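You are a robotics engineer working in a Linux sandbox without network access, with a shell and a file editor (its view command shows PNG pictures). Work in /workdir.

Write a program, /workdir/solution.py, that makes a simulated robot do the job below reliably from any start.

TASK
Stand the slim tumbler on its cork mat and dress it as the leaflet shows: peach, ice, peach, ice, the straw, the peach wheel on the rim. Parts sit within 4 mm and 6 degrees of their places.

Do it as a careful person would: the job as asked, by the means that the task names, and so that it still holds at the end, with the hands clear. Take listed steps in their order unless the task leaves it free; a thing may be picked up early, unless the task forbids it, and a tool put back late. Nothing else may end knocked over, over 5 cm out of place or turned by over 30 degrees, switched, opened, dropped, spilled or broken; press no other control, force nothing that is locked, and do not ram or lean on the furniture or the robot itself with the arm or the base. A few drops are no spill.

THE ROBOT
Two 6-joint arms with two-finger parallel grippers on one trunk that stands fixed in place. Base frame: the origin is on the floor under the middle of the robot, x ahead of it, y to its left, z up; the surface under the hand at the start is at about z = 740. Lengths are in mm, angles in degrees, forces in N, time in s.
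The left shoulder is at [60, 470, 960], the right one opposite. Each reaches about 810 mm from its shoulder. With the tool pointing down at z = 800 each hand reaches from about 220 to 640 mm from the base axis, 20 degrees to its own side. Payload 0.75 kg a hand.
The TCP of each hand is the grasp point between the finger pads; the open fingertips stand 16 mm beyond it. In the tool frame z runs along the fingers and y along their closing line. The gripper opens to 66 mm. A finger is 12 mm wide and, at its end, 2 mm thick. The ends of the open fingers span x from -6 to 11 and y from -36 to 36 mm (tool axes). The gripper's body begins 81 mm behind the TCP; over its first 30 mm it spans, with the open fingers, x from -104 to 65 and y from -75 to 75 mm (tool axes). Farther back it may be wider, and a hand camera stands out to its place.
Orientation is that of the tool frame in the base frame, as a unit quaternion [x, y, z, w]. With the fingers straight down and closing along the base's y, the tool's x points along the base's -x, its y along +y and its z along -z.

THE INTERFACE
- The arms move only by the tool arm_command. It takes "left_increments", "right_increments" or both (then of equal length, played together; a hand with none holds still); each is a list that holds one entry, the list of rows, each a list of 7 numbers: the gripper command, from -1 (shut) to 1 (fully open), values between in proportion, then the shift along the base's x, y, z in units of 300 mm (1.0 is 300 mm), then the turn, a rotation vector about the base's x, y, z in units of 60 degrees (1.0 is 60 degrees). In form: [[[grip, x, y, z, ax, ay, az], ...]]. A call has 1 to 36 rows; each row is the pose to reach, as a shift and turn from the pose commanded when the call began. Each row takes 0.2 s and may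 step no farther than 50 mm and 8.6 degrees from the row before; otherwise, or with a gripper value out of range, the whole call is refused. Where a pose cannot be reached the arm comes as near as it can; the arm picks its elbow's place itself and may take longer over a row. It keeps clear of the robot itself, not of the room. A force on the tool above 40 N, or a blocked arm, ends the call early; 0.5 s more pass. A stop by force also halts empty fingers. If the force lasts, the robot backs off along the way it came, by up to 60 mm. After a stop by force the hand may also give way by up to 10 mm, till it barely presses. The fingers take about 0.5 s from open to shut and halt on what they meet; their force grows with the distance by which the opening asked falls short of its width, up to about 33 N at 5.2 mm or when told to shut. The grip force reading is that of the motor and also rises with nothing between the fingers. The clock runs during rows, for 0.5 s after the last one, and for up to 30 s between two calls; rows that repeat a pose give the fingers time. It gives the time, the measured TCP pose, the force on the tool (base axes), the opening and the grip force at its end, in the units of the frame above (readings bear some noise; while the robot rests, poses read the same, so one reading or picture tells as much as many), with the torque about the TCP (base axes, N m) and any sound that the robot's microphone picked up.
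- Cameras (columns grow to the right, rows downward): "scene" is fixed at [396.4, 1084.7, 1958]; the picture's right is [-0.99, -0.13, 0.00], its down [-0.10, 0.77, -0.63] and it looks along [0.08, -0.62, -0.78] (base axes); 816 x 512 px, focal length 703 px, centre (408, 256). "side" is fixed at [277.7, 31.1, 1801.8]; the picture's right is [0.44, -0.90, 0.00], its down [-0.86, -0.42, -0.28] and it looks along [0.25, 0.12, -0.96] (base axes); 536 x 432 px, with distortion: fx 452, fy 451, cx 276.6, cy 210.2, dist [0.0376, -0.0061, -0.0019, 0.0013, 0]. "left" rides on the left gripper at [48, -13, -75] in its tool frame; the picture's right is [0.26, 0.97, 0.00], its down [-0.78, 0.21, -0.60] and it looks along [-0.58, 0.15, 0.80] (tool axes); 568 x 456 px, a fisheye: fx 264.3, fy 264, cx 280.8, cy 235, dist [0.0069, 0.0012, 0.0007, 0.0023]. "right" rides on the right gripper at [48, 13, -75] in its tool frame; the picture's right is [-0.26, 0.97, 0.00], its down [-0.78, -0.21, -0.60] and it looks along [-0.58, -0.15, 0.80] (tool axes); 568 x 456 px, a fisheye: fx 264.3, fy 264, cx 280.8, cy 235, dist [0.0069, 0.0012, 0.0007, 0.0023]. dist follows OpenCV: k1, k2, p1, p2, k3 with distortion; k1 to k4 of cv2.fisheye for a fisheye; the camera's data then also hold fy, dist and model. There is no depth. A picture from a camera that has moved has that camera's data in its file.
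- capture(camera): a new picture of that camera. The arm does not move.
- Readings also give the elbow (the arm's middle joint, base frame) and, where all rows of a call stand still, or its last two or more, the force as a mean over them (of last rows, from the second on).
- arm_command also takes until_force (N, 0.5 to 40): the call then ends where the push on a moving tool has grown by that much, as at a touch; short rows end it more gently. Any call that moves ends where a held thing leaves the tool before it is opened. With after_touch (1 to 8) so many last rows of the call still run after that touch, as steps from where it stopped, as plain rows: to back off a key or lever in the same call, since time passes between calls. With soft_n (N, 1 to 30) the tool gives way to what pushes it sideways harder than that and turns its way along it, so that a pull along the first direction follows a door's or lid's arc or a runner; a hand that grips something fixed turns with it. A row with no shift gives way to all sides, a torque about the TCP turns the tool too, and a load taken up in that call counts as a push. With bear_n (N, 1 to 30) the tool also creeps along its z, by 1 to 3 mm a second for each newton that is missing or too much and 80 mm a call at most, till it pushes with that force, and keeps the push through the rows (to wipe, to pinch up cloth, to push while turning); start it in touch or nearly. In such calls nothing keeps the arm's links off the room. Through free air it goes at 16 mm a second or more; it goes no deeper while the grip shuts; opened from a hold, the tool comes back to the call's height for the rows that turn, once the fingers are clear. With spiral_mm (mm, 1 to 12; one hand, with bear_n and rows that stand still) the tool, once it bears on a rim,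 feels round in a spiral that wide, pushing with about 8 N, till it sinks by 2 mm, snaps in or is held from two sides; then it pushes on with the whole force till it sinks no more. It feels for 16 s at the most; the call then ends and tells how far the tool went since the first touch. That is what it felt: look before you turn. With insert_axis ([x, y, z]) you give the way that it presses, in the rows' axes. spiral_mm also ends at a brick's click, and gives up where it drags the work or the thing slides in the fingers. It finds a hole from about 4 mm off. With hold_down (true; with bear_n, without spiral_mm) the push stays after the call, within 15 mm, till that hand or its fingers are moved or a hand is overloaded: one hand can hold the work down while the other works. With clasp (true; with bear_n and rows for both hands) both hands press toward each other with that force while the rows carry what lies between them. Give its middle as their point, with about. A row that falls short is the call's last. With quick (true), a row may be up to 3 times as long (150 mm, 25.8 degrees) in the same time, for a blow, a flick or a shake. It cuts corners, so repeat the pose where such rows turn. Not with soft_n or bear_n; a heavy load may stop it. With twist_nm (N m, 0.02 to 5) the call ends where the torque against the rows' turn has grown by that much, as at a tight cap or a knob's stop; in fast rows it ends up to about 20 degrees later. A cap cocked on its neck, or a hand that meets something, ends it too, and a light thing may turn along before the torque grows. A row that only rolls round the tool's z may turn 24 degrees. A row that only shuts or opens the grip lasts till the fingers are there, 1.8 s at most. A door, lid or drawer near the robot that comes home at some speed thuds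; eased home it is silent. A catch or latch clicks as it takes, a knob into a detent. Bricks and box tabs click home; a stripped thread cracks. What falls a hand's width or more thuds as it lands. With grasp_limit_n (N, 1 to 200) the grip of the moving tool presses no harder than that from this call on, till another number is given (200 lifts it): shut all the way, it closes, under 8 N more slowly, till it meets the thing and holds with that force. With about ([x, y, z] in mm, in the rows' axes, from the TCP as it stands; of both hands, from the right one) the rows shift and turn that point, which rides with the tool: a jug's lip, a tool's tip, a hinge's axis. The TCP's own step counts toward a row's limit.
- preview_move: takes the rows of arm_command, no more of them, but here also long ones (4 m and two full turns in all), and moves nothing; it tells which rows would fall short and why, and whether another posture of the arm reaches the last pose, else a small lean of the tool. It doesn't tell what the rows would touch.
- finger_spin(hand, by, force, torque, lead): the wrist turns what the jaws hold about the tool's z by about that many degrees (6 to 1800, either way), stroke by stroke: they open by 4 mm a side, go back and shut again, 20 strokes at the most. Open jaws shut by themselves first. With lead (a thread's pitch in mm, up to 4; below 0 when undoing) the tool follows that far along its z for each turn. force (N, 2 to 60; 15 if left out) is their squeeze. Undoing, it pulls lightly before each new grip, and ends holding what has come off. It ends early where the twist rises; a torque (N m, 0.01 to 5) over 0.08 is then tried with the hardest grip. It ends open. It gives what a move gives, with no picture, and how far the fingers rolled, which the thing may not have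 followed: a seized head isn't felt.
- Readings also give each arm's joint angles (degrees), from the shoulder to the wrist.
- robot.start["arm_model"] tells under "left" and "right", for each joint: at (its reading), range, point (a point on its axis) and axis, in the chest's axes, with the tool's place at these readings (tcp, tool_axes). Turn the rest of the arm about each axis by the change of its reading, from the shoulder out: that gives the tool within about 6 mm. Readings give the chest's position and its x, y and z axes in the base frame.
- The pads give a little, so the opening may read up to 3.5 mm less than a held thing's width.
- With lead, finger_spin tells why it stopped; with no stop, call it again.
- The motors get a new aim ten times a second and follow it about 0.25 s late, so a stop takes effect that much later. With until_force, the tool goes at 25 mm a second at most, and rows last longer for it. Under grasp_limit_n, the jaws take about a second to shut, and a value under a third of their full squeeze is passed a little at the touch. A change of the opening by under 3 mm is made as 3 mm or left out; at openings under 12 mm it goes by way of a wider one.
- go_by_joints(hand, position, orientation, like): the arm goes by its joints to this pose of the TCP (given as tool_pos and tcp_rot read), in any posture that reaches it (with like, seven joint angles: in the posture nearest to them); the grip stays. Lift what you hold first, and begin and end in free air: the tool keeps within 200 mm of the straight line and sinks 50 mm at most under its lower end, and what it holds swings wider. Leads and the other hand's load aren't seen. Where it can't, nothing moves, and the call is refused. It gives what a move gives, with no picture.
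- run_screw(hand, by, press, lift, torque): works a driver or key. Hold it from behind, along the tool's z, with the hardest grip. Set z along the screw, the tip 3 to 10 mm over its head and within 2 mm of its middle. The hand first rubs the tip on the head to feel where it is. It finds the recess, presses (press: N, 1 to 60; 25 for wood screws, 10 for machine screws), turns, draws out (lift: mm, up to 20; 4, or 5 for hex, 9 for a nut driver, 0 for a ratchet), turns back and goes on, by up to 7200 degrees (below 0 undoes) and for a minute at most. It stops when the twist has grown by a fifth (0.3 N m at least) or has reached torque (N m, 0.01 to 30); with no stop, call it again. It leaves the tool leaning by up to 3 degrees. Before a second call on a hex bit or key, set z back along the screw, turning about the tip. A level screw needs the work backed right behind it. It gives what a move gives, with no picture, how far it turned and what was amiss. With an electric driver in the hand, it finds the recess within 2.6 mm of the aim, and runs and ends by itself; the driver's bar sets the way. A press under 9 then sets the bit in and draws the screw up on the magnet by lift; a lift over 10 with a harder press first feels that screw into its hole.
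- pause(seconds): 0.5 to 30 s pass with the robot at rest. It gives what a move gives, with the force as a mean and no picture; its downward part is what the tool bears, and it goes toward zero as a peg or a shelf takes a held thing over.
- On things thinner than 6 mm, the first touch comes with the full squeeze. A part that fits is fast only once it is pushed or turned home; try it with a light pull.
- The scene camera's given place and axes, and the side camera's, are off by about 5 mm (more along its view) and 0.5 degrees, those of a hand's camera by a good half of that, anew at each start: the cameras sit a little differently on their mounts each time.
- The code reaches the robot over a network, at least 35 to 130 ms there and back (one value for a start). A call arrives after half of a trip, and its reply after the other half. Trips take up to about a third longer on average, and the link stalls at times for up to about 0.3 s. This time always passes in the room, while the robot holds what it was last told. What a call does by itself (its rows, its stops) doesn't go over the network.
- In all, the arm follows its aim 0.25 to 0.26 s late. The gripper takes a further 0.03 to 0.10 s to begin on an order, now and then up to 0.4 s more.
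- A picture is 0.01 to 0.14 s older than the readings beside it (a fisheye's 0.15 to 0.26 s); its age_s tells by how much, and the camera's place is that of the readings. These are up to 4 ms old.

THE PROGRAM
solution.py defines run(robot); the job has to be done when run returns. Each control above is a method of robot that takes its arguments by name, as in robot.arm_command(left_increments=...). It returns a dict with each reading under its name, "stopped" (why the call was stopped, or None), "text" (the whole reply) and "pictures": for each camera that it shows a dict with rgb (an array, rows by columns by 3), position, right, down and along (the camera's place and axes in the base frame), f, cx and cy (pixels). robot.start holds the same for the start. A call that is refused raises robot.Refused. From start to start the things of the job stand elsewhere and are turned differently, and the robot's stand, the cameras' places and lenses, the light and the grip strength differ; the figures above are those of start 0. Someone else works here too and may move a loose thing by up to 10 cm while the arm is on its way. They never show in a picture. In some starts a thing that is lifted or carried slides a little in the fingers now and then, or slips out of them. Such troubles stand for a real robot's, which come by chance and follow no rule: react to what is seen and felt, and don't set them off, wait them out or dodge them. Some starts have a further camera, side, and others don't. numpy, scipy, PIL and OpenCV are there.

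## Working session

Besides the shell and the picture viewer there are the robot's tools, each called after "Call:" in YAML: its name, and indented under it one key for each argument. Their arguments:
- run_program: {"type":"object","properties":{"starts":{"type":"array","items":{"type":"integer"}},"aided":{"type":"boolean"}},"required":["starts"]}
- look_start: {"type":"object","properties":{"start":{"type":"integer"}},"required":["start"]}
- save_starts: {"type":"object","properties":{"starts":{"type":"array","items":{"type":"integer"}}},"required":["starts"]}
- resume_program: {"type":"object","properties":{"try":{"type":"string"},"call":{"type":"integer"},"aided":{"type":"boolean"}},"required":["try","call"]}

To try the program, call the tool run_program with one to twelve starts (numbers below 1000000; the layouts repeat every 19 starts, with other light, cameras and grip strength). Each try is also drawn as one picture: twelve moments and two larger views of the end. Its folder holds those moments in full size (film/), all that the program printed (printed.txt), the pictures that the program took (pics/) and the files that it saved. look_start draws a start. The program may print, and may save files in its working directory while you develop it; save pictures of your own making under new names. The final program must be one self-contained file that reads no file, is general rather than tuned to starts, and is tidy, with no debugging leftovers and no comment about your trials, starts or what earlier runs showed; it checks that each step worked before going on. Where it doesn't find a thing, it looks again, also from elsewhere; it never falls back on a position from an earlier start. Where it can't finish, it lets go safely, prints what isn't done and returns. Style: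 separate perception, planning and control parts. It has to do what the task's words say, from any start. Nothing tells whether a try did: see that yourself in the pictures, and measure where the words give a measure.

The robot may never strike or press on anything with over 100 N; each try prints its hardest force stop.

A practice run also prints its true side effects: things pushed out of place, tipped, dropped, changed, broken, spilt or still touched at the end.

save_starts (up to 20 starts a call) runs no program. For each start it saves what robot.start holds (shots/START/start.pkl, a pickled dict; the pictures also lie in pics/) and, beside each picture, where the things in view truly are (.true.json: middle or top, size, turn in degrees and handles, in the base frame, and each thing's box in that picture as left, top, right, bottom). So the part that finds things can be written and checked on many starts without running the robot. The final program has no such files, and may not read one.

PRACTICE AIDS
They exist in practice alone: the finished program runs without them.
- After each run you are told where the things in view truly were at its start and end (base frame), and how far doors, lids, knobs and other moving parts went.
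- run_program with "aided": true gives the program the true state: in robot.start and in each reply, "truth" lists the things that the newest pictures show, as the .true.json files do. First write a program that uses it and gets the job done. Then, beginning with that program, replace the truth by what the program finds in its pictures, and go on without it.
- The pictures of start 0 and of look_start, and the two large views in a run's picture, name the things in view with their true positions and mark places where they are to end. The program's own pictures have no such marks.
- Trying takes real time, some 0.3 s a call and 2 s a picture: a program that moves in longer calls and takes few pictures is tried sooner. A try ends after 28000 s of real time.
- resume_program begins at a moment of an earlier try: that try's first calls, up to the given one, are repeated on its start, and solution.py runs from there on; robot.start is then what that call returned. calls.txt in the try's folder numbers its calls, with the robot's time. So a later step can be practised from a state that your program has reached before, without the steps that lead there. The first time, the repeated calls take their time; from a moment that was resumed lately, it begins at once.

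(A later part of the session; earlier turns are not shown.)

Call:
run_program:
  starts: [82,83,84,85,86,87,88,89,90,91,92,93]

```text
start 82: the program ran to its end; ended at 518 s after 392 calls; force stops 0; side effects: none; picture: runs/096_start82/film.png
truly, at the start (base frame, mm): rimmed cork mat middle [566.0, 216.0, 745.0], turned -112.0 degrees; slim sugared tumbler middle [550.0, 397.0, 820.0], turned -82.0 degrees; peach piece middle [459.0, 159.0, 764.0], turned -124.0 degrees; ice block middle [576.0, 610.0, 760.0], turned -63.0 degrees; peach piece middle [461.0, 92.0, 764.0], turned -144.0 degrees; ice block middle [594.0, 554.0, 760.0], turned -77.0 degrees; peach wheel middle [401.0, 68.0, 786.0], turned -136.0 degrees; striped straw middle [375.0, -70.0, 841.0], turned -136.0 degrees; wooden straw stand middle [375.0, -67.0, 765.0], turned -136.0 degrees; garnish board middle [437.0, 103.0, 761.0], turned -136.0 degrees
truly, at the end (base frame, mm): rimmed cork mat middle [566.0, 216.0, 745.0], turned -112.0 degrees; slim sugared tumbler middle [566.0, 217.0, 825.0], turned -99.0 degrees; peach piece middle [572.0, 219.0, 773.0], turned 137.0 degrees; ice block middle [559.0, 214.0, 802.0], turned -78.0 degrees; peach piece middle [565.0, 208.0, 832.0], turned 169.0 degrees; ice block middle [568.0, 224.0, 862.0], turned -106.0 degrees; peach wheel middle [540.0, 227.0, 909.0], turned -23.0 degrees; striped straw middle [586.0, 208.0, 854.0], turned -62.0 degrees; peach cube middle [349.0, -549.0, 753.0], turned -105.0 degrees; cocktail cherry middle [396.0, -561.0, 753.0], turned -78.0 degrees; steel ice pan middle [586.0, 584.0, 746.0], turned -71.0 degrees; wooden straw stand middle [374.0, -67.0, 765.0], turned -136.0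 degrees; square fruit dish middle [366.0, -579.0, 746.0], turned -105.0 degrees; peach cube middle [383.0, -609.0, 753.0], turned -87.0 degrees
Trying again, as the straw is not where it was.

start 83: the program ran to its end; ended at 638 s after 506 calls; force stops 0; side effects: none; picture: runs/096_start83/film.png
truly, at the start (base frame, mm): rimmed cork mat middle [543.0, 217.0, 745.0], turned -120.0 degrees; slim sugared tumbler middle [612.0, 392.0, 820.0], turned -141.0 degrees; peach piece middle [388.0, 139.0, 764.0], turned -111.0 degrees; ice block middle [515.0, 537.0, 760.0], turned -92.0 degrees; peach piece middle [405.0, 73.0, 764.0], turned -131.0 degrees; ice block middle [504.0, 479.0, 760.0], turned -106.0 degrees; peach wheel middle [351.0, 37.0, 786.0], turned -123.0 degrees; striped straw middle [469.0, -64.0, 841.0], turned -137.0 degrees; wooden straw stand middle [469.0, -62.0, 765.0], turned -137.0 degrees; garnish board middle [378.0, 79.0, 761.0], turned -123.0 degrees; steel ice pan middle [512.0, 509.0, 746.0], turned -100.0 degrees
truly, at the end (base frame, mm): rimmed cork mat middle [543.0, 217.0, 745.0], turned -120.0 degrees; slim sugared tumbler middle [541.0, 218.0, 825.0], turned -161.0 degrees; peach piece middle [548.0, 215.0, 833.0], turned -118.0 degrees; ice block middle [547.0, 215.0, 864.0], turned -120.0 degrees; peach piece middle [541.0, 220.0, 773.0], turned -22.0 degrees; ice block middle [540.0, 223.0, 803.0], turned 141.0 degrees; peach wheel middle [566.0, 228.0, 909.0], turned 21.0 degrees; striped straw middle [524.0, 212.0, 854.0], turned -36.0 degrees; steel ice pan middle [512.0, 509.0, 746.0], turned -100.0 degrees; peach cube middle [349.0, -549.0, 753.0], turned -105.0 degrees; cocktail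 cherry middle [396.0, -561.0, 753.0], turned -78.0 degrees; square fruit dish middle [366.0, -579.0, 746.0], turned -105.0 degrees; peach cube middle [383.0, -609.0, 753.0], turned -87.0 degrees; wooden straw stand middle [470.0, -62.0, 765.0], turned -137.0 degrees
Trying again, as a piece is in the straw's way.

start 84: the program ran to its end; ended at 598 s after 500 calls; force stops 0; side effects: none; picture: runs/096_start84/film.png
truly, at the start (base frame, mm): rimmed cork mat middle [598.0, 261.0, 745.0], turned -119.0 degrees; slim sugared tumbler middle [560.0, 421.0, 820.0], turned -118.0 degrees; peach piece middle [488.0, 102.0, 764.0], turned -122.0 degrees; ice block middle [691.0, 567.0, 760.0], turned -117.0 degrees; peach piece middle [492.0, 35.0, 764.0], turned -142.0 degrees; ice block middle [657.0, 519.0, 760.0], turned -131.0 degrees; peach wheel middle [432.0, 10.0, 786.0], turned -134.0 degrees; striped straw middle [484.0, -100.0, 841.0], turned -116.0 degrees; wooden straw stand middle [482.0, -97.0, 765.0], turned -116.0 degrees; garnish board middle [467.0, 46.0, 761.0], turned -134.0 degrees; steel ice pan middle [677.0, 543.0, 746.0], turned -125.0 degrees
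truly, at the end (base frame, mm): rimmed cork mat middle [598.0, 261.0, 745.0], turned -119.0 degrees; slim sugared tumbler middle [599.0, 261.0, 825.0], turned -133.0 degrees; peach piece middle [593.0, 264.0, 831.0], turned -117.0 degrees; ice block middle [606.0, 260.0, 803.0], turned 158.0 degrees; peach piece middle [602.0, 266.0, 773.0], turned 17.0 degrees; ice block middle [593.0, 265.0, 862.0], turned 148.0 degrees; peach wheel middle [612.0, 284.0, 909.0], turned 59.0 degrees; striped straw middle [589.0, 242.0, 854.0], turned 75.0 degrees; peach cube middle [349.0, -549.0, 753.0], turned -105.0 degrees; cocktail cherry middle [396.0, -561.0, 753.0], turned -78.0 degrees; wooden straw stand middle [482.0, -97.0, 765.0], turned -116.0 degrees; square fruit dish middle [366.0, -579.0, 746.0], turned -105.0 degrees; peach cube middle [383.0, -609.0, 753.0], turned -87.0 degrees; steel ice pan middle [677.0, 543.0, 746.0], turned -125.0 degrees

start 85: the program ran to its end; ended at 722 s after 581 calls; force stops 0; side effects: none; picture: runs/096_start85/film.png
truly, at the start (base frame, mm): rimmed cork mat middle [556.0, 233.0, 745.0], turned -69.0 degrees; slim sugared tumbler middle [545.0, 398.0, 820.0], turned -106.0 degrees; peach piece middle [396.0, 159.0, 764.0], turned -88.0 degrees; ice block middle [692.0, 527.0, 760.0], turned -137.0 degrees; peach piece middle [438.0, 106.0, 764.0], turned -108.0 degrees; ice block middle [643.0, 493.0, 760.0], turned -151.0 degrees; peach wheel middle [403.0, 51.0, 786.0], turned -100.0 degrees; striped straw middle [595.0, -93.0, 841.0], turned -82.0 degrees; garnish board middle [412.0, 101.0, 761.0], turned -100.0 degrees; wooden straw stand middle [593.0, -92.0, 765.0], turned -82.0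 degrees
truly, at the end (base frame, mm): rimmed cork mat middle [556.0, 233.0, 745.0], turned -69.0 degrees; slim sugared tumbler middle [555.0, 233.0, 825.0], turned -124.0 degrees; peach piece middle [559.0, 237.0, 831.0], turned -39.0 degrees; ice block middle [562.0, 232.0, 863.0], turned 174.0 degrees; peach piece middle [554.0, 233.0, 773.0], turned -26.0 degrees; ice block middle [549.0, 232.0, 804.0], turned -3.0 degrees; peach wheel middle [555.0, 260.0, 909.0], turned -95.0 degrees; striped straw middle [553.0, 212.0, 854.0], turned -68.0 degrees; peach cube middle [349.0, -548.0, 753.0], turned -105.0 degrees; cocktail cherry middle [396.0, -561.0, 753.0], turned -78.0 degrees; square fruit dish middle [366.0, -579.0, 746.0], turned -105.0 degrees; peach cube middle [384.0, -609.0, 753.0], turned -87.0 degrees; steel ice pan middle [670.0, 509.0, 746.0], turned -145.0 degrees; wooden straw stand middle [593.0, -92.0, 765.0], turned -82.0 degrees
Trying again, as the glass is not in the middle of its mat.
Trying again, as a piece is in the straw's way.

start 86: the program ran to its end; ended at 591 s after 483 calls; force stops 0; side effects: none; picture: runs/096_start86/film.png
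truly, at the start (base frame, mm): rimmed cork mat middle [575.0, 218.0, 745.0], turned -111.0 degrees; slim sugared tumbler middle [532.0, 345.0, 820.0], turned -105.0 degrees; peach piece middle [401.0, 129.0, 764.0], turned -113.0 degrees; ice block middle [593.0, 538.0, 760.0], turned -76.0 degrees; peach piece middle [417.0, 63.0, 764.0], turned -133.0 degrees; ice block middle [598.0, 479.0, 760.0], turned -90.0 degrees; peach wheel middle [362.0, 28.0, 786.0], turned -125.0 degrees; striped straw middle [542.0, -103.0, 841.0], turned -85.0 degrees; garnish board middle [391.0, 69.0, 761.0], turned -125.0 degrees; wooden straw stand middle [539.0, -102.0, 765.0], turned -85.0 degrees; steel ice pan middle [598.0, 511.0, 746.0], turned -84.0 degrees
truly, at the end (base frame, mm): rimmed cork mat middle [575.0, 218.0, 745.0], turned -111.0 degrees; slim sugared tumbler middle [574.0, 217.0, 825.0], turned -117.0 degrees; peach piece middle [570.0, 210.0, 831.0], turned -118.0 degrees; ice block middle [572.0, 223.0, 803.0], turned -69.0 degrees; peach piece middle [579.0, 220.0, 773.0], turned 56.0 degrees; ice block middle [571.0, 211.0, 862.0], turned -119.0 degrees; peach wheel middle [552.0, 232.0, 909.0], turned -36.0 degrees; striped straw middle [589.0, 206.0, 854.0], turned 10.0 degrees; steel ice pan middle [598.0, 511.0, 746.0], turned -84.0 degrees; peach cube middle [349.0, -549.0, 753.0], turned -105.0 degrees; cocktail cherry middle [396.0, -561.0, 753.0], turned -78.0 degrees; square fruit dish middle [366.0, -579.0, 746.0], turned -105.0 degrees; wooden straw stand middle [539.0, -102.0, 765.0], turned -85.0 degrees; peach cube middle [383.0, -609.0, 753.0], turned -87.0 degrees
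Trying again, as the glass is not in the middle of its mat.

start 87: the program ran to its end; ended at 567 s after 481 calls; force stops 0; side effects: none; picture: runs/096_start87/film.png
truly, at the start (base frame, mm): rimmed cork mat middle [547.0, 252.0, 745.0], turned -104.0 degrees; slim sugared tumbler middle [663.0, 375.0, 820.0], turned -128.0 degrees; peach piece middle [472.0, 116.0, 764.0], turned -128.0 degrees; ice block middle [604.0, 519.0, 760.0], turned -92.0 degrees; peach piece middle [470.0, 49.0, 764.0], turned -148.0 degrees; ice block middle [593.0, 461.0, 760.0], turned -106.0 degrees; peach wheel middle [408.0, 29.0, 786.0], turned -140.0 degrees; striped straw middle [555.0, -102.0, 841.0], turned -113.0 degrees; garnish board middle [446.0, 62.0, 761.0], turned -140.0 degrees; wooden straw stand middle [553.0, -100.0, 765.0], turned -113.0 degrees; steel ice pan middle [601.0, 491.0, 746.0], turned -100.0 degrees
truly, at the end (base frame, mm): rimmed cork mat middle [547.0, 252.0, 745.0], turned -104.0 degrees; slim sugared tumbler middle [546.0, 255.0, 825.0], turned -142.0 degrees; peach piece middle [549.0, 255.0, 773.0], turned 90.0 degrees; ice block middle [541.0, 258.0, 863.0], turned -113.0 degrees; peach piece middle [543.0, 260.0, 831.0], turned -179.0 degrees; ice block middle [545.0, 250.0, 803.0], turned 150.0 degrees; peach wheel middle [519.0, 252.0, 909.0], turned 6.0 degrees; striped straw middle [568.0, 257.0, 854.0], turned -12.0 degrees; peach cube middle [349.0, -549.0, 753.0], turned -105.0 degrees; cocktail cherry middle [396.0, -561.0, 753.0], turned -78.0 degrees; steel ice pan middle [601.0, 491.0, 746.0], turned -100.0 degrees; square fruit dish middle [366.0, -579.0, 746.0], turned -105.0 degrees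; peach cube middle [383.0, -609.0, 753.0], turned -87.0 degrees; wooden straw stand middle [554.0, -100.0, 765.0], turned -113.0 degrees

start 88: the program ran to its end; ended at 852 s after 650 calls; force stops 0; side effects: none; picture: runs/096_start88/film.png
truly, at the start (base frame, mm): rimmed cork mat middle [584.0, 279.0, 745.0], turned -128.0 degrees; slim sugared tumbler middle [686.0, 398.0, 820.0], turned -130.0 degrees; peach piece middle [391.0, 105.0, 764.0], turned -99.0 degrees; ice block middle [719.0, 579.0, 760.0], turned -120.0 degrees; peach piece middle [422.0, 45.0, 764.0], turned -119.0 degrees; ice block middle [682.0, 532.0, 760.0], turned -134.0 degrees; peach wheel middle [378.0, -3.0, 786.0], turned -111.0 degrees; striped straw middle [597.0, -68.0, 841.0], turned -66.0 degrees; garnish board middle [395.0, 44.0, 761.0], turned -111.0 degrees; wooden straw stand middle [594.0, -68.0, 765.0], turned -66.0 degrees
truly, at the end (base frame, mm): rimmed cork mat middle [584.0, 279.0, 745.0], turned -128.0 degrees; slim sugared tumbler middle [584.0, 278.0, 825.0], turned -143.0 degrees; peach piece middle [579.0, 283.0, 831.0], turned -106.0 degrees; ice block middle [586.0, 285.0, 801.0], turned 138.0 degrees; peach piece middle [582.0, 276.0, 773.0], turned -80.0 degrees; ice block middle [577.0, 280.0, 862.0], turned 174.0 degrees; peach wheel middle [561.0, 293.0, 909.0], turned -33.0 degrees; striped straw middle [603.0, 266.0, 854.0], turned 16.0 degrees; peach cube middle [349.0, -549.0, 753.0], turned -105.0 degrees; cocktail cherry middle [396.0, -561.0, 753.0], turned -78.0 degrees; square fruit dish middle [366.0, -579.0, 746.0], turned -105.0 degrees; peach cube middle [383.0, -609.0, 753.0], turned -87.0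 degrees; wooden straw stand middle [595.0, -68.0, 765.0], turned -66.0 degrees; steel ice pan middle [703.0, 555.0, 746.0], turned -128.0 degrees
Trying again, as the glass is not in the middle of its mat.

start 89: the program ran to its end; ended at 515 s after 411 calls; force stops 0; side effects: none; picture: runs/096_start89/film.png
truly, at the start (base frame, mm): rimmed cork mat middle [545.0, 230.0, 745.0], turned -102.0 degrees; slim sugared tumbler middle [651.0, 373.0, 820.0], turned -78.0 degrees; peach piece middle [421.0, 115.0, 764.0], turned -111.0 degrees; ice block middle [672.0, 588.0, 760.0], turned -81.0 degrees; peach piece middle [438.0, 50.0, 764.0], turned -131.0 degrees; ice block middle [672.0, 529.0, 760.0], turned -95.0 degrees; peach wheel middle [384.0, 13.0, 786.0], turned -123.0 degrees; striped straw middle [499.0, -150.0, 841.0], turned -106.0 degrees; garnish board middle [412.0, 55.0, 761.0], turned -123.0 degrees; wooden straw stand middle [497.0, -148.0, 765.0], turned -106.0 degrees
truly, at the end (base frame, mm): rimmed cork mat middle [545.0, 230.0, 745.0], turned -102.0 degrees; slim sugared tumbler middle [545.0, 230.0, 825.0], turned -95.0 degrees; peach piece middle [542.0, 236.0, 833.0], turned -122.0 degrees; ice block middle [548.0, 237.0, 864.0], turned -120.0 degrees; peach piece middle [544.0, 233.0, 773.0], turned -18.0 degrees; ice block middle [546.0, 229.0, 803.0], turned -33.0 degrees; peach wheel middle [563.0, 250.0, 909.0], turned 48.0 degrees; striped straw middle [530.0, 214.0, 854.0], turned 23.0 degrees; wooden straw stand middle [497.0, -148.0, 765.0], turned -106.0 degrees; peach cube middle [349.0, -549.0, 753.0], turned -105.0 degrees; cocktail cherry middle [396.0, -561.0, 753.0], turned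 -78.0 degrees; square fruit dish middle [366.0, -579.0, 746.0], turned -105.0 degrees; peach cube middle [383.0, -609.0, 753.0], turned -87.0 degrees; steel ice pan middle [674.0, 560.0, 746.0], turned -89.0 degrees

start 90: the program ran to its end; ended at 616 s after 505 calls; force stops 0; side effects: none; picture: runs/096_start90/film.png
truly, at the start (base frame, mm): rimmed cork mat middle [592.0, 264.0, 745.0], turned -87.0 degrees; slim sugared tumbler middle [541.0, 417.0, 820.0], turned -96.0 degrees; peach piece middle [425.0, 105.0, 764.0], turned -127.0 degrees; ice block middle [592.0, 606.0, 760.0], turned -116.0 degrees; peach piece middle [425.0, 38.0, 764.0], turned -147.0 degrees; ice block middle [559.0, 556.0, 760.0], turned -130.0 degrees; peach wheel middle [363.0, 17.0, 786.0], turned -139.0 degrees; striped straw middle [525.0, -192.0, 841.0], turned -84.0 degrees; garnish board middle [401.0, 50.0, 761.0], turned -139.0 degrees; wooden straw stand middle [523.0, -190.0, 765.0], turned -84.0 degrees
truly, at the end (base frame, mm): rimmed cork mat middle [592.0, 264.0, 745.0], turned -87.0 degrees; slim sugared tumbler middle [593.0, 263.0, 825.0], turned -111.0 degrees; peach piece middle [596.0, 257.0, 832.0], turned -101.0 degrees; ice block middle [595.0, 257.0, 863.0], turned -107.0 degrees; peach piece middle [594.0, 255.0, 773.0], turned -35.0 degrees; ice block middle [587.0, 267.0, 803.0], turned -146.0 degrees; peach wheel middle [578.0, 240.0, 909.0], turned 58.0 degrees; striped straw middle [602.0, 281.0, 854.0], turned 103.0 degrees; wooden straw stand middle [523.0, -190.0, 765.0], turned -84.0 degrees; peach cube middle [349.0, -549.0, 753.0], turned -105.0 degrees; steel ice pan middle [578.0, 581.0, 746.0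], turned -124.0 degrees; cocktail cherry middle [396.0, -561.0, 753.0], turned -78.0 degrees; square fruit dish middle [366.0, -579.0, 746.0], turned -105.0 degrees; peach cube middle [383.0, -609.0, 753.0], turned -87.0 degrees

start 91: the program ran to its end; ended at 798 s after 638 calls; force stops 0; side effects: none; picture: runs/096_start91/film.png
truly, at the start (base frame, mm): rimmed cork mat middle [584.0, 268.0, 745.0], turned -120.0 degrees; slim sugared tumbler middle [531.0, 385.0, 820.0], turned -138.0 degrees; peach piece middle [423.0, 118.0, 764.0], turned -90.0 degrees; ice block middle [657.0, 535.0, 760.0], turned -133.0 degrees; peach piece middle [462.0, 64.0, 764.0], turned -110.0 degrees; ice block middle [610.0, 499.0, 760.0], turned -147.0 degrees; peach wheel middle [425.0, 10.0, 786.0], turned -102.0 degrees; striped straw middle [475.0, -150.0, 841.0], turned -138.0 degrees; wooden straw stand middle [474.0, -148.0, 765.0], turned -138.0 degrees; garnish board middle [435.0, 59.0, 761.0], turned -102.0 degrees
truly, at the end (base frame, mm): rimmed cork mat middle [584.0, 268.0, 745.0], turned -120.0 degrees; slim sugared tumbler middle [584.0, 265.0, 825.0], turned -149.0 degrees; peach piece middle [578.0, 267.0, 832.0], turned -103.0 degrees; ice block middle [578.0, 268.0, 863.0], turned 159.0 degrees; peach piece middle [580.0, 261.0, 772.0], turned 42.0 degrees; ice block middle [590.0, 269.0, 803.0], turned -156.0 degrees; peach wheel middle [561.0, 280.0, 909.0], turned -33.0 degrees; striped straw middle [604.0, 253.0, 854.0], turned -57.0 degrees; wooden straw stand middle [475.0, -148.0, 765.0], turned -138.0 degrees; peach cube middle [349.0, -548.0, 753.0], turned -105.0 degrees; cocktail cherry middle [396.0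, -561.0, 753.0], turned -78.0 degrees; square fruit dish middle [366.0, -579.0, 746.0], turned -105.0 degrees; steel ice pan middle [636.0, 516.0, 746.0], turned -141.0 degrees; peach cube middle [384.0, -609.0, 753.0], turned -87.0 degrees
Trying again, as the glass is not in the middle of its mat.
Trying again, as the glass is not in the middle of its mat.

start 92: the program ran to its end; ended at 670 s after 526 calls; force stops 0; side effects: none; picture: runs/096_start92/film.png
truly, at the start (base frame, mm): rimmed cork mat middle [563.0, 256.0, 745.0], turned -78.0 degrees; slim sugared tumbler middle [534.0, 423.0, 820.0], turned -75.0 degrees; peach piece middle [352.0, 108.0, 764.0], turned -56.0 degrees; ice block middle [624.0, 615.0, 760.0], turned -75.0 degrees; peach piece middle [415.0, 85.0, 764.0], turned -76.0 degrees; ice block middle [631.0, 556.0, 760.0], turned -89.0 degrees; peach wheel middle [415.0, 20.0, 786.0], turned -68.0 degrees; striped straw middle [513.0, -105.0, 841.0], turned -88.0 degrees; garnish board middle [396.0, 66.0, 761.0], turned -68.0 degrees; wooden straw stand middle [511.0, -104.0, 765.0], turned -88.0 degrees; steel ice pan middle [629.0, 587.0, 746.0], turned -83.0 degrees
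truly, at the end (base frame, mm): rimmed cork mat middle [564.0, 256.0, 745.0], turned -78.0 degrees; slim sugared tumbler middle [564.0, 257.0, 825.0], turned -91.0 degrees; peach piece middle [558.0, 261.0, 830.0], turned -118.0 degrees; ice block middle [565.0, 264.0, 861.0], turned -110.0 degrees; peach piece middle [571.0, 259.0, 773.0], turned 106.0 degrees; ice block middle [571.0, 255.0, 802.0], turned 156.0 degrees; peach wheel middle [587.0, 272.0, 909.0], turned 34.0 degrees; striped straw middle [546.0, 246.0, 854.0], turned 41.0 degrees; peach cube middle [349.0, -549.0, 753.0], turned -105.0 degrees; cocktail cherry middle [396.0, -561.0, 753.0], turned -78.0 degrees; wooden straw stand middle [511.0, -104.0, 765.0], turned -88.0 degrees; square fruit dish middle [366.0, -579.0, 746.0], turned -105.0 degrees; steel ice pan middle [629.0, 587.0, 746.0], turned -83.0 degrees; peach cube middle [383.0, -609.0, 753.0], turned -87.0 degrees
Trying again, as the glass is not in the middle of its mat.
Trying again, as the glass is not in the middle of its mat.
Trying again, as the wheel is not to be found.

start 93: the program ran to its end; ended at 684 s after 562 calls; force stops 0; side effects: none; picture: runs/096_start93/film.png
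truly, at the start (base frame, mm): rimmed cork mat middle [592.0, 258.0, 745.0], turned -116.0 degrees; slim sugared tumbler middle [490.0, 399.0, 820.0], turned -140.0 degrees; peach piece middle [500.0, 116.0, 764.0], turned -129.0 degrees; ice block middle [514.0, 605.0, 760.0], turned -83.0 degrees; peach piece middle [496.0, 49.0, 764.0], turned -149.0 degrees; ice block middle [512.0, 545.0, 760.0], turned -97.0 degrees; peach wheel middle [434.0, 31.0, 786.0], turned -141.0 degrees; striped straw middle [562.0, -190.0, 841.0], turned -134.0 degrees; garnish board middle [473.0, 62.0, 761.0], turned -141.0 degrees; wooden straw stand middle [561.0, -188.0, 765.0], turned -134.0 degrees; steel ice pan middle [515.0, 576.0, 746.0], turned -91.0 degrees
truly, at the end (base frame, mm): rimmed cork mat middle [592.0, 258.0, 745.0], turned -116.0 degrees; slim sugared tumbler middle [501.0, 274.0, 769.0], turned 177.0 degrees; peach piece middle [503.0, 313.0, 759.0], turned 89.0 degrees; ice block middle [505.0, 485.0, 756.0], turned -167.0 degrees; peach wheel middle [434.0, 31.0, 786.0], turned -141.0 degrees; striped straw middle [562.0, -190.0, 841.0], turned -134.0 degrees; steel ice pan middle [515.0, 578.0, 746.0], turned -91.0 degrees; wooden straw stand middle [561.0, -188.0, 765.0], turned -134.0 degrees; peach cube middle [349.0, -549.0, 753.0], turned -105.0 degrees; cocktail cherry middle [396.0, -561.0, 753.0], turned -78.0 degrees; square fruit dish middle [366.0, -579.0, 746.0], turned -105.0 degrees; peach cube middle [383.0, -609.0, 753.0], turned -87.0 degrees
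Trying again, as the glass is not in the middle of its mat.
Trying again, as the glass is not where it was.
Trying again, as the glass is not to be found.
Trying again, as the glass is not to be found.
Trying again, as the glass is not to be found.
Trying again, as the glass is not to be found.
Trying again, as the glass is not to be found.
Trying again, as the glass is not to be found.
Trying again, as the glass is not to be found.
Not done: ice 2, the straw, the wheel, the last look
```

View /workdir/runs/096_start93/film.png

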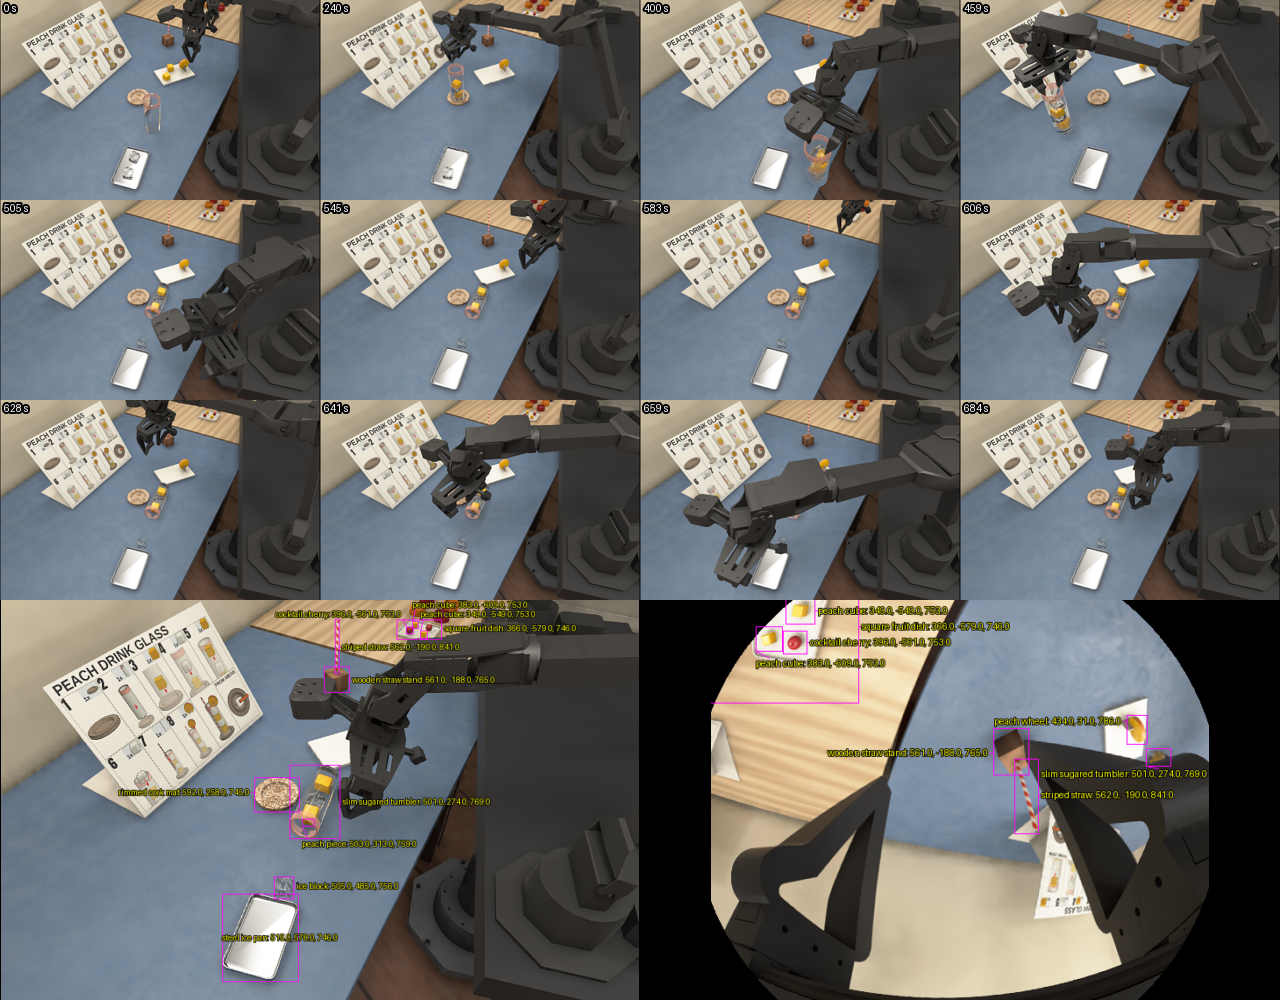

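```bash
cd /workdir; for d in runs/08[0-4]_start*; do echo "$d: $(grep -c 'not in the middle' $d/printed.txt)"; done | awk '{print}' | column -c 200; cat runs/096_start93/printed.txt; ls runs/096_start93; ls runs/096_start93/pics | wc -l; head -5 runs/096_start93/calls.txt
```

```text
Trying again, as the glass is not in the middle of its mat.
Trying again, as the glass is not where it was.
Trying again, as the glass is not to be found.
Trying again, as the glass is not to be found.
Trying again, as the glass is not to be found.
Trying again, as the glass is not to be found.
Trying again, as the glass is not to be found.
Trying again, as the glass is not to be found.
Trying again, as the glass is not to be found.
Not done: ice 2, the straw, the wheel, the last look
calls.txt
film
film.png
pics
printed.txt
solution.py
614
1 7.2 s arm_command
2 9.5 s arm_command
3 9.6 s capture
4 12.1 s arm_command
5 12.2 s capturebash: column: command not found
```

```bash
cd /workdir && for d in runs/08[0-4]_start* ; do echo -n "$(basename $d):$(grep -c 'not in the middle' $d/printed.txt) "; done; echo; cat dev/show.py; awk '$2>300 && $2<510' runs/096_start93/calls.txt | tr '\n' ';'; ls runs/096_start93/pics | sed -n 200,420p | grep png | tr '\n' ' '
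```

```text
080_start3:1 080_start7:1 081_start60:1 081_start61:1 081_start62:1 081_start63:0 081_start64:0 081_start65:0 081_start66:1 081_start67:0 081_start68:0 081_start69:1 082_start61:1 083_start61:0 083_start9:0 084_start70:2 084_start71:0 084_start72:0 084_start73:3 084_start74:0 084_start75:0 084_start76:0 084_start77:0 084_start78:0 084_start79:0 084_start80:2 084_start81:0 
"""show.py RUN 'list of call numbers or None' [cols] [scale] [cur]"""
from replay import *
a=sys.argv; m,S,log=play(a[1],'cur' in a)
from util import *
want=eval(a[2]) if len(a)>2 else None
ims=[];lab=[]
for s in S:
    W=s['after']
    if want is None:
        o=[]
        for n,v in s['seen'].items():
            t=W.things[n]
            if v is None: continue
            tt=trues(s['truth'],n); e=''
            if tt:
                d=[W.where(t)[:3,3]-true_pose(x,t.kind)[:3,3] for x in tt]; e=str(min(d,key=length).round(1).tolist()).replace(' ','')
            o.append(f"{n[:2]+n[-1]}{'' if v else ' MISS'} {t.fit.support:.2f}{e}")
        print(s['k'],s['pic'].camera[:2],' '.join(o))
    elif s['k'] in want or want=='all':
        k=float(a[4]) if len(a)>4 else 1
        ims.append(overlay(W,s['pic'],{W.things[n]:v for n,v in s['seen'].items()},k)); lab.append(s['k'])
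if ims: cv2.imwrite('/workdir/tmp/a.png',montage(ims,int(a[3]) if len(a)>3 else 3,1,lab))
234 300.8 s arm_command;235 302.4 s arm_command;236 307.1 s arm_command;237 307.3 s capture;238 312.7 s arm_command;239 312.8 s capture;240 313.1 s capture;241 313.5 s capture;242 315.8 s arm_command;243 315.9 s capture;244 316.3 s capture;245 316.7 s capture;246 319.9 s arm_command;247 320.0 s capture;248 320.4 s capture;249 320.8 s capture;250 325.5 s arm_command;251 325.6 s capture;252 326.0 s capture;253 326.3 s capture;254 330.9 s arm_command;255 331.0 s capture;256 331.4 s capture;257 331.7 s capture;258 335.8 s arm_command;259 336.0 s capture;260 336.4 s capture;261 336.7 s capture;262 339.6 s arm_command;263 339.7 s capture;264 340.0 s capture;265 340.4 s capture;266 343.8 s arm_command;267 344.1 s capture;268 344.4 s capture;269 344.8 s capture;270 347.7 s arm_command;271 347.8 s capture;272 348.1 s capture;273 348.4 s capture;274 353.2 s arm_command;275 353.3 s capture;276 353.6 s capture;277 354.0 s capture;278 356.6 s arm_command;279 356.7 s capture;280 357.1 s capture;281 357.4 s capture;282 361.8 s arm_command;283 361.9 s capture;284 365.9 s arm_command;285 366.0 s capture;286 366.2 s capture;287 366.6 s capture;288 369.3 s arm_command;289 369.5 s capture;290 369.8 s capture;291 370.1 s capture;292 373.1 s arm_command;293 373.2 s capture;294 373.5 s capture;295 373.8 s capture;296 378.4 s arm_command;297 378.5 s capture;298 378.8 s capture;299 379.2 s capture;300 383.4 s arm_command;301 383.6 s capture;302 383.9 s capture;303 384.2 s capture;304 388.2 s arm_command;305 388.4 s capture;306 388.7 s capture;307 389.0 s capture;308 391.8 s arm_command;309 391.9 s capture;310 392.2 s capture;311 392.6 s capture;312 396.0 s arm_command;313 396.2 s capture;314 396.5 s capture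;315 396.8 s capture;316 399.6 s arm_command;317 399.8 s capture;318 400.1 s capture;319 400.4 s capture;320 404.6 s arm_command;321 404.7 s capture;322 405.0 s capture;323 405.3 s capture;324 408.2 s arm_command;325 408.3 s capture;326 408.6 s capture;327 408.9 s capture;328 413.8 s arm_command;329 413.9 s capture;330 418.2 s arm_command;331 418.3 s capture;332 418.5 s capture;333 418.8 s capture;334 421.1 s arm_command;335 421.2 s capture;336 421.5 s capture;337 421.8 s capture;338 425.0 s arm_command;339 425.2 s capture;340 425.5 s capture;341 425.8 s capture;342 430.6 s arm_command;343 430.8 s capture;344 431.1 s capture;345 431.4 s capture;346 436.1 s arm_command;347 436.2 s capture;348 436.6 s capture;349 436.9 s capture;350 440.7 s arm_command;351 440.8 s capture;352 441.1 s capture;353 441.4 s capture;354 444.4 s arm_command;355 444.6 s capture;356 444.9 s capture;357 445.2 s capture;358 448.7 s arm_command;359 448.8 s capture;360 449.1 s capture;361 449.4 s capture;362 452.5 s arm_command;363 452.6 s capture;364 452.9 s capture;365 453.3 s capture;366 458.2 s arm_command;367 458.3 s capture;368 458.6 s capture;369 459.0 s capture;370 461.8 s arm_command;371 461.9 s capture;372 462.2 s capture;373 462.6 s capture;374 466.8 s arm_command;375 466.9 s capture;376 470.6 s arm_command;377 470.7 s capture;378 470.9 s capture;379 471.2 s capture;380 473.5 s arm_command;381 473.6 s capture;382 473.9 s capture;383 474.1 s capture;384 477.4 s arm_command;385 477.6 s capture;386 478.0 s capture;387 478.2 s capture;388 482.9 s arm_command;389 483.0 s capture;390 483.3 s capture;391 483.6 s capture;392 487.8 s arm_command;393 487.9 s capture;394 488.2 s capture;395 488.5 s capture;396 492.8 s arm_command;397 492.9 s capture;398 493.2 s capture;399 493.6 s capture;400 496.4 s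 arm_command;401 496.5 s capture;402 496.8 s capture;403 497.1 s capture;404 500.6 s arm_command;405 500.7 s capture;406 501.0 s capture;407 501.3 s capture;408 504.1 s arm_command;409 504.2 s capture;410 504.5 s capture;411 504.9 s capture;412 509.5 s arm_command;413 509.6 s capture;414 509.9 s capture;315_left.png 316_scene.png 317_side.png 319_left.png 321_left.png 322_scene.png 323_side.png 325_left.png 326_scene.png 327_side.png 329_left.png 330_scene.png 331_side.png 333_left.png 334_scene.png 335_side.png 337_left.png 338_scene.png 339_side.png 341_left.png 342_scene.png 343_side.png 345_left.png 346_scene.png 347_side.png 349_left.png 350_scene.png 351_side.png 353_left.png 354_scene.png 355_side.png 357_left.png 358_scene.png 359_side.png 361_left.png 362_scene.png 363_side.png 365_left.png 367_left.png 368_scene.png 369_side.png 371_left.png 372_scene.png 373_side.png 375_left.png 376_scene.png 377_side.png 379_left.png 380_scene.png 381_side.png 383_left.png 384_scene.png 385_side.png 387_left.png 388_scene.png 389_side.png 391_left.png 392_scene.png 393_side.png 395_left.png 396_scene.png 397_side.png 399_left.png 400_scene.png 401_side.png 403_left.png 404_scene.png 405_side.png 407_left.png 408_scene.png 409_side.png 411_left.png 413_left.png 414_scene.png 415_side.png 417_left.png 418_scene.png 419_side.png 421_left.png 422_scene.png 423_side.png 425_left.png 426_scene.png 427_side.png 429_left.png 430_scene.png 431_side.png 433_left.png 434_scene.png 435_side.png 437_left.png 438_scene.png 439_side.png 441_left.png 442_scene.png 443_side.png 445_left.png 446_scene.png 447_side.png 449_left.png 450_scene.png 451_side.png 453_left.png 454_scene.png 455_side.png 457_left.png 459_left.png 460_scene.png 461_side.png 463_left.png 464_scene.png 
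```

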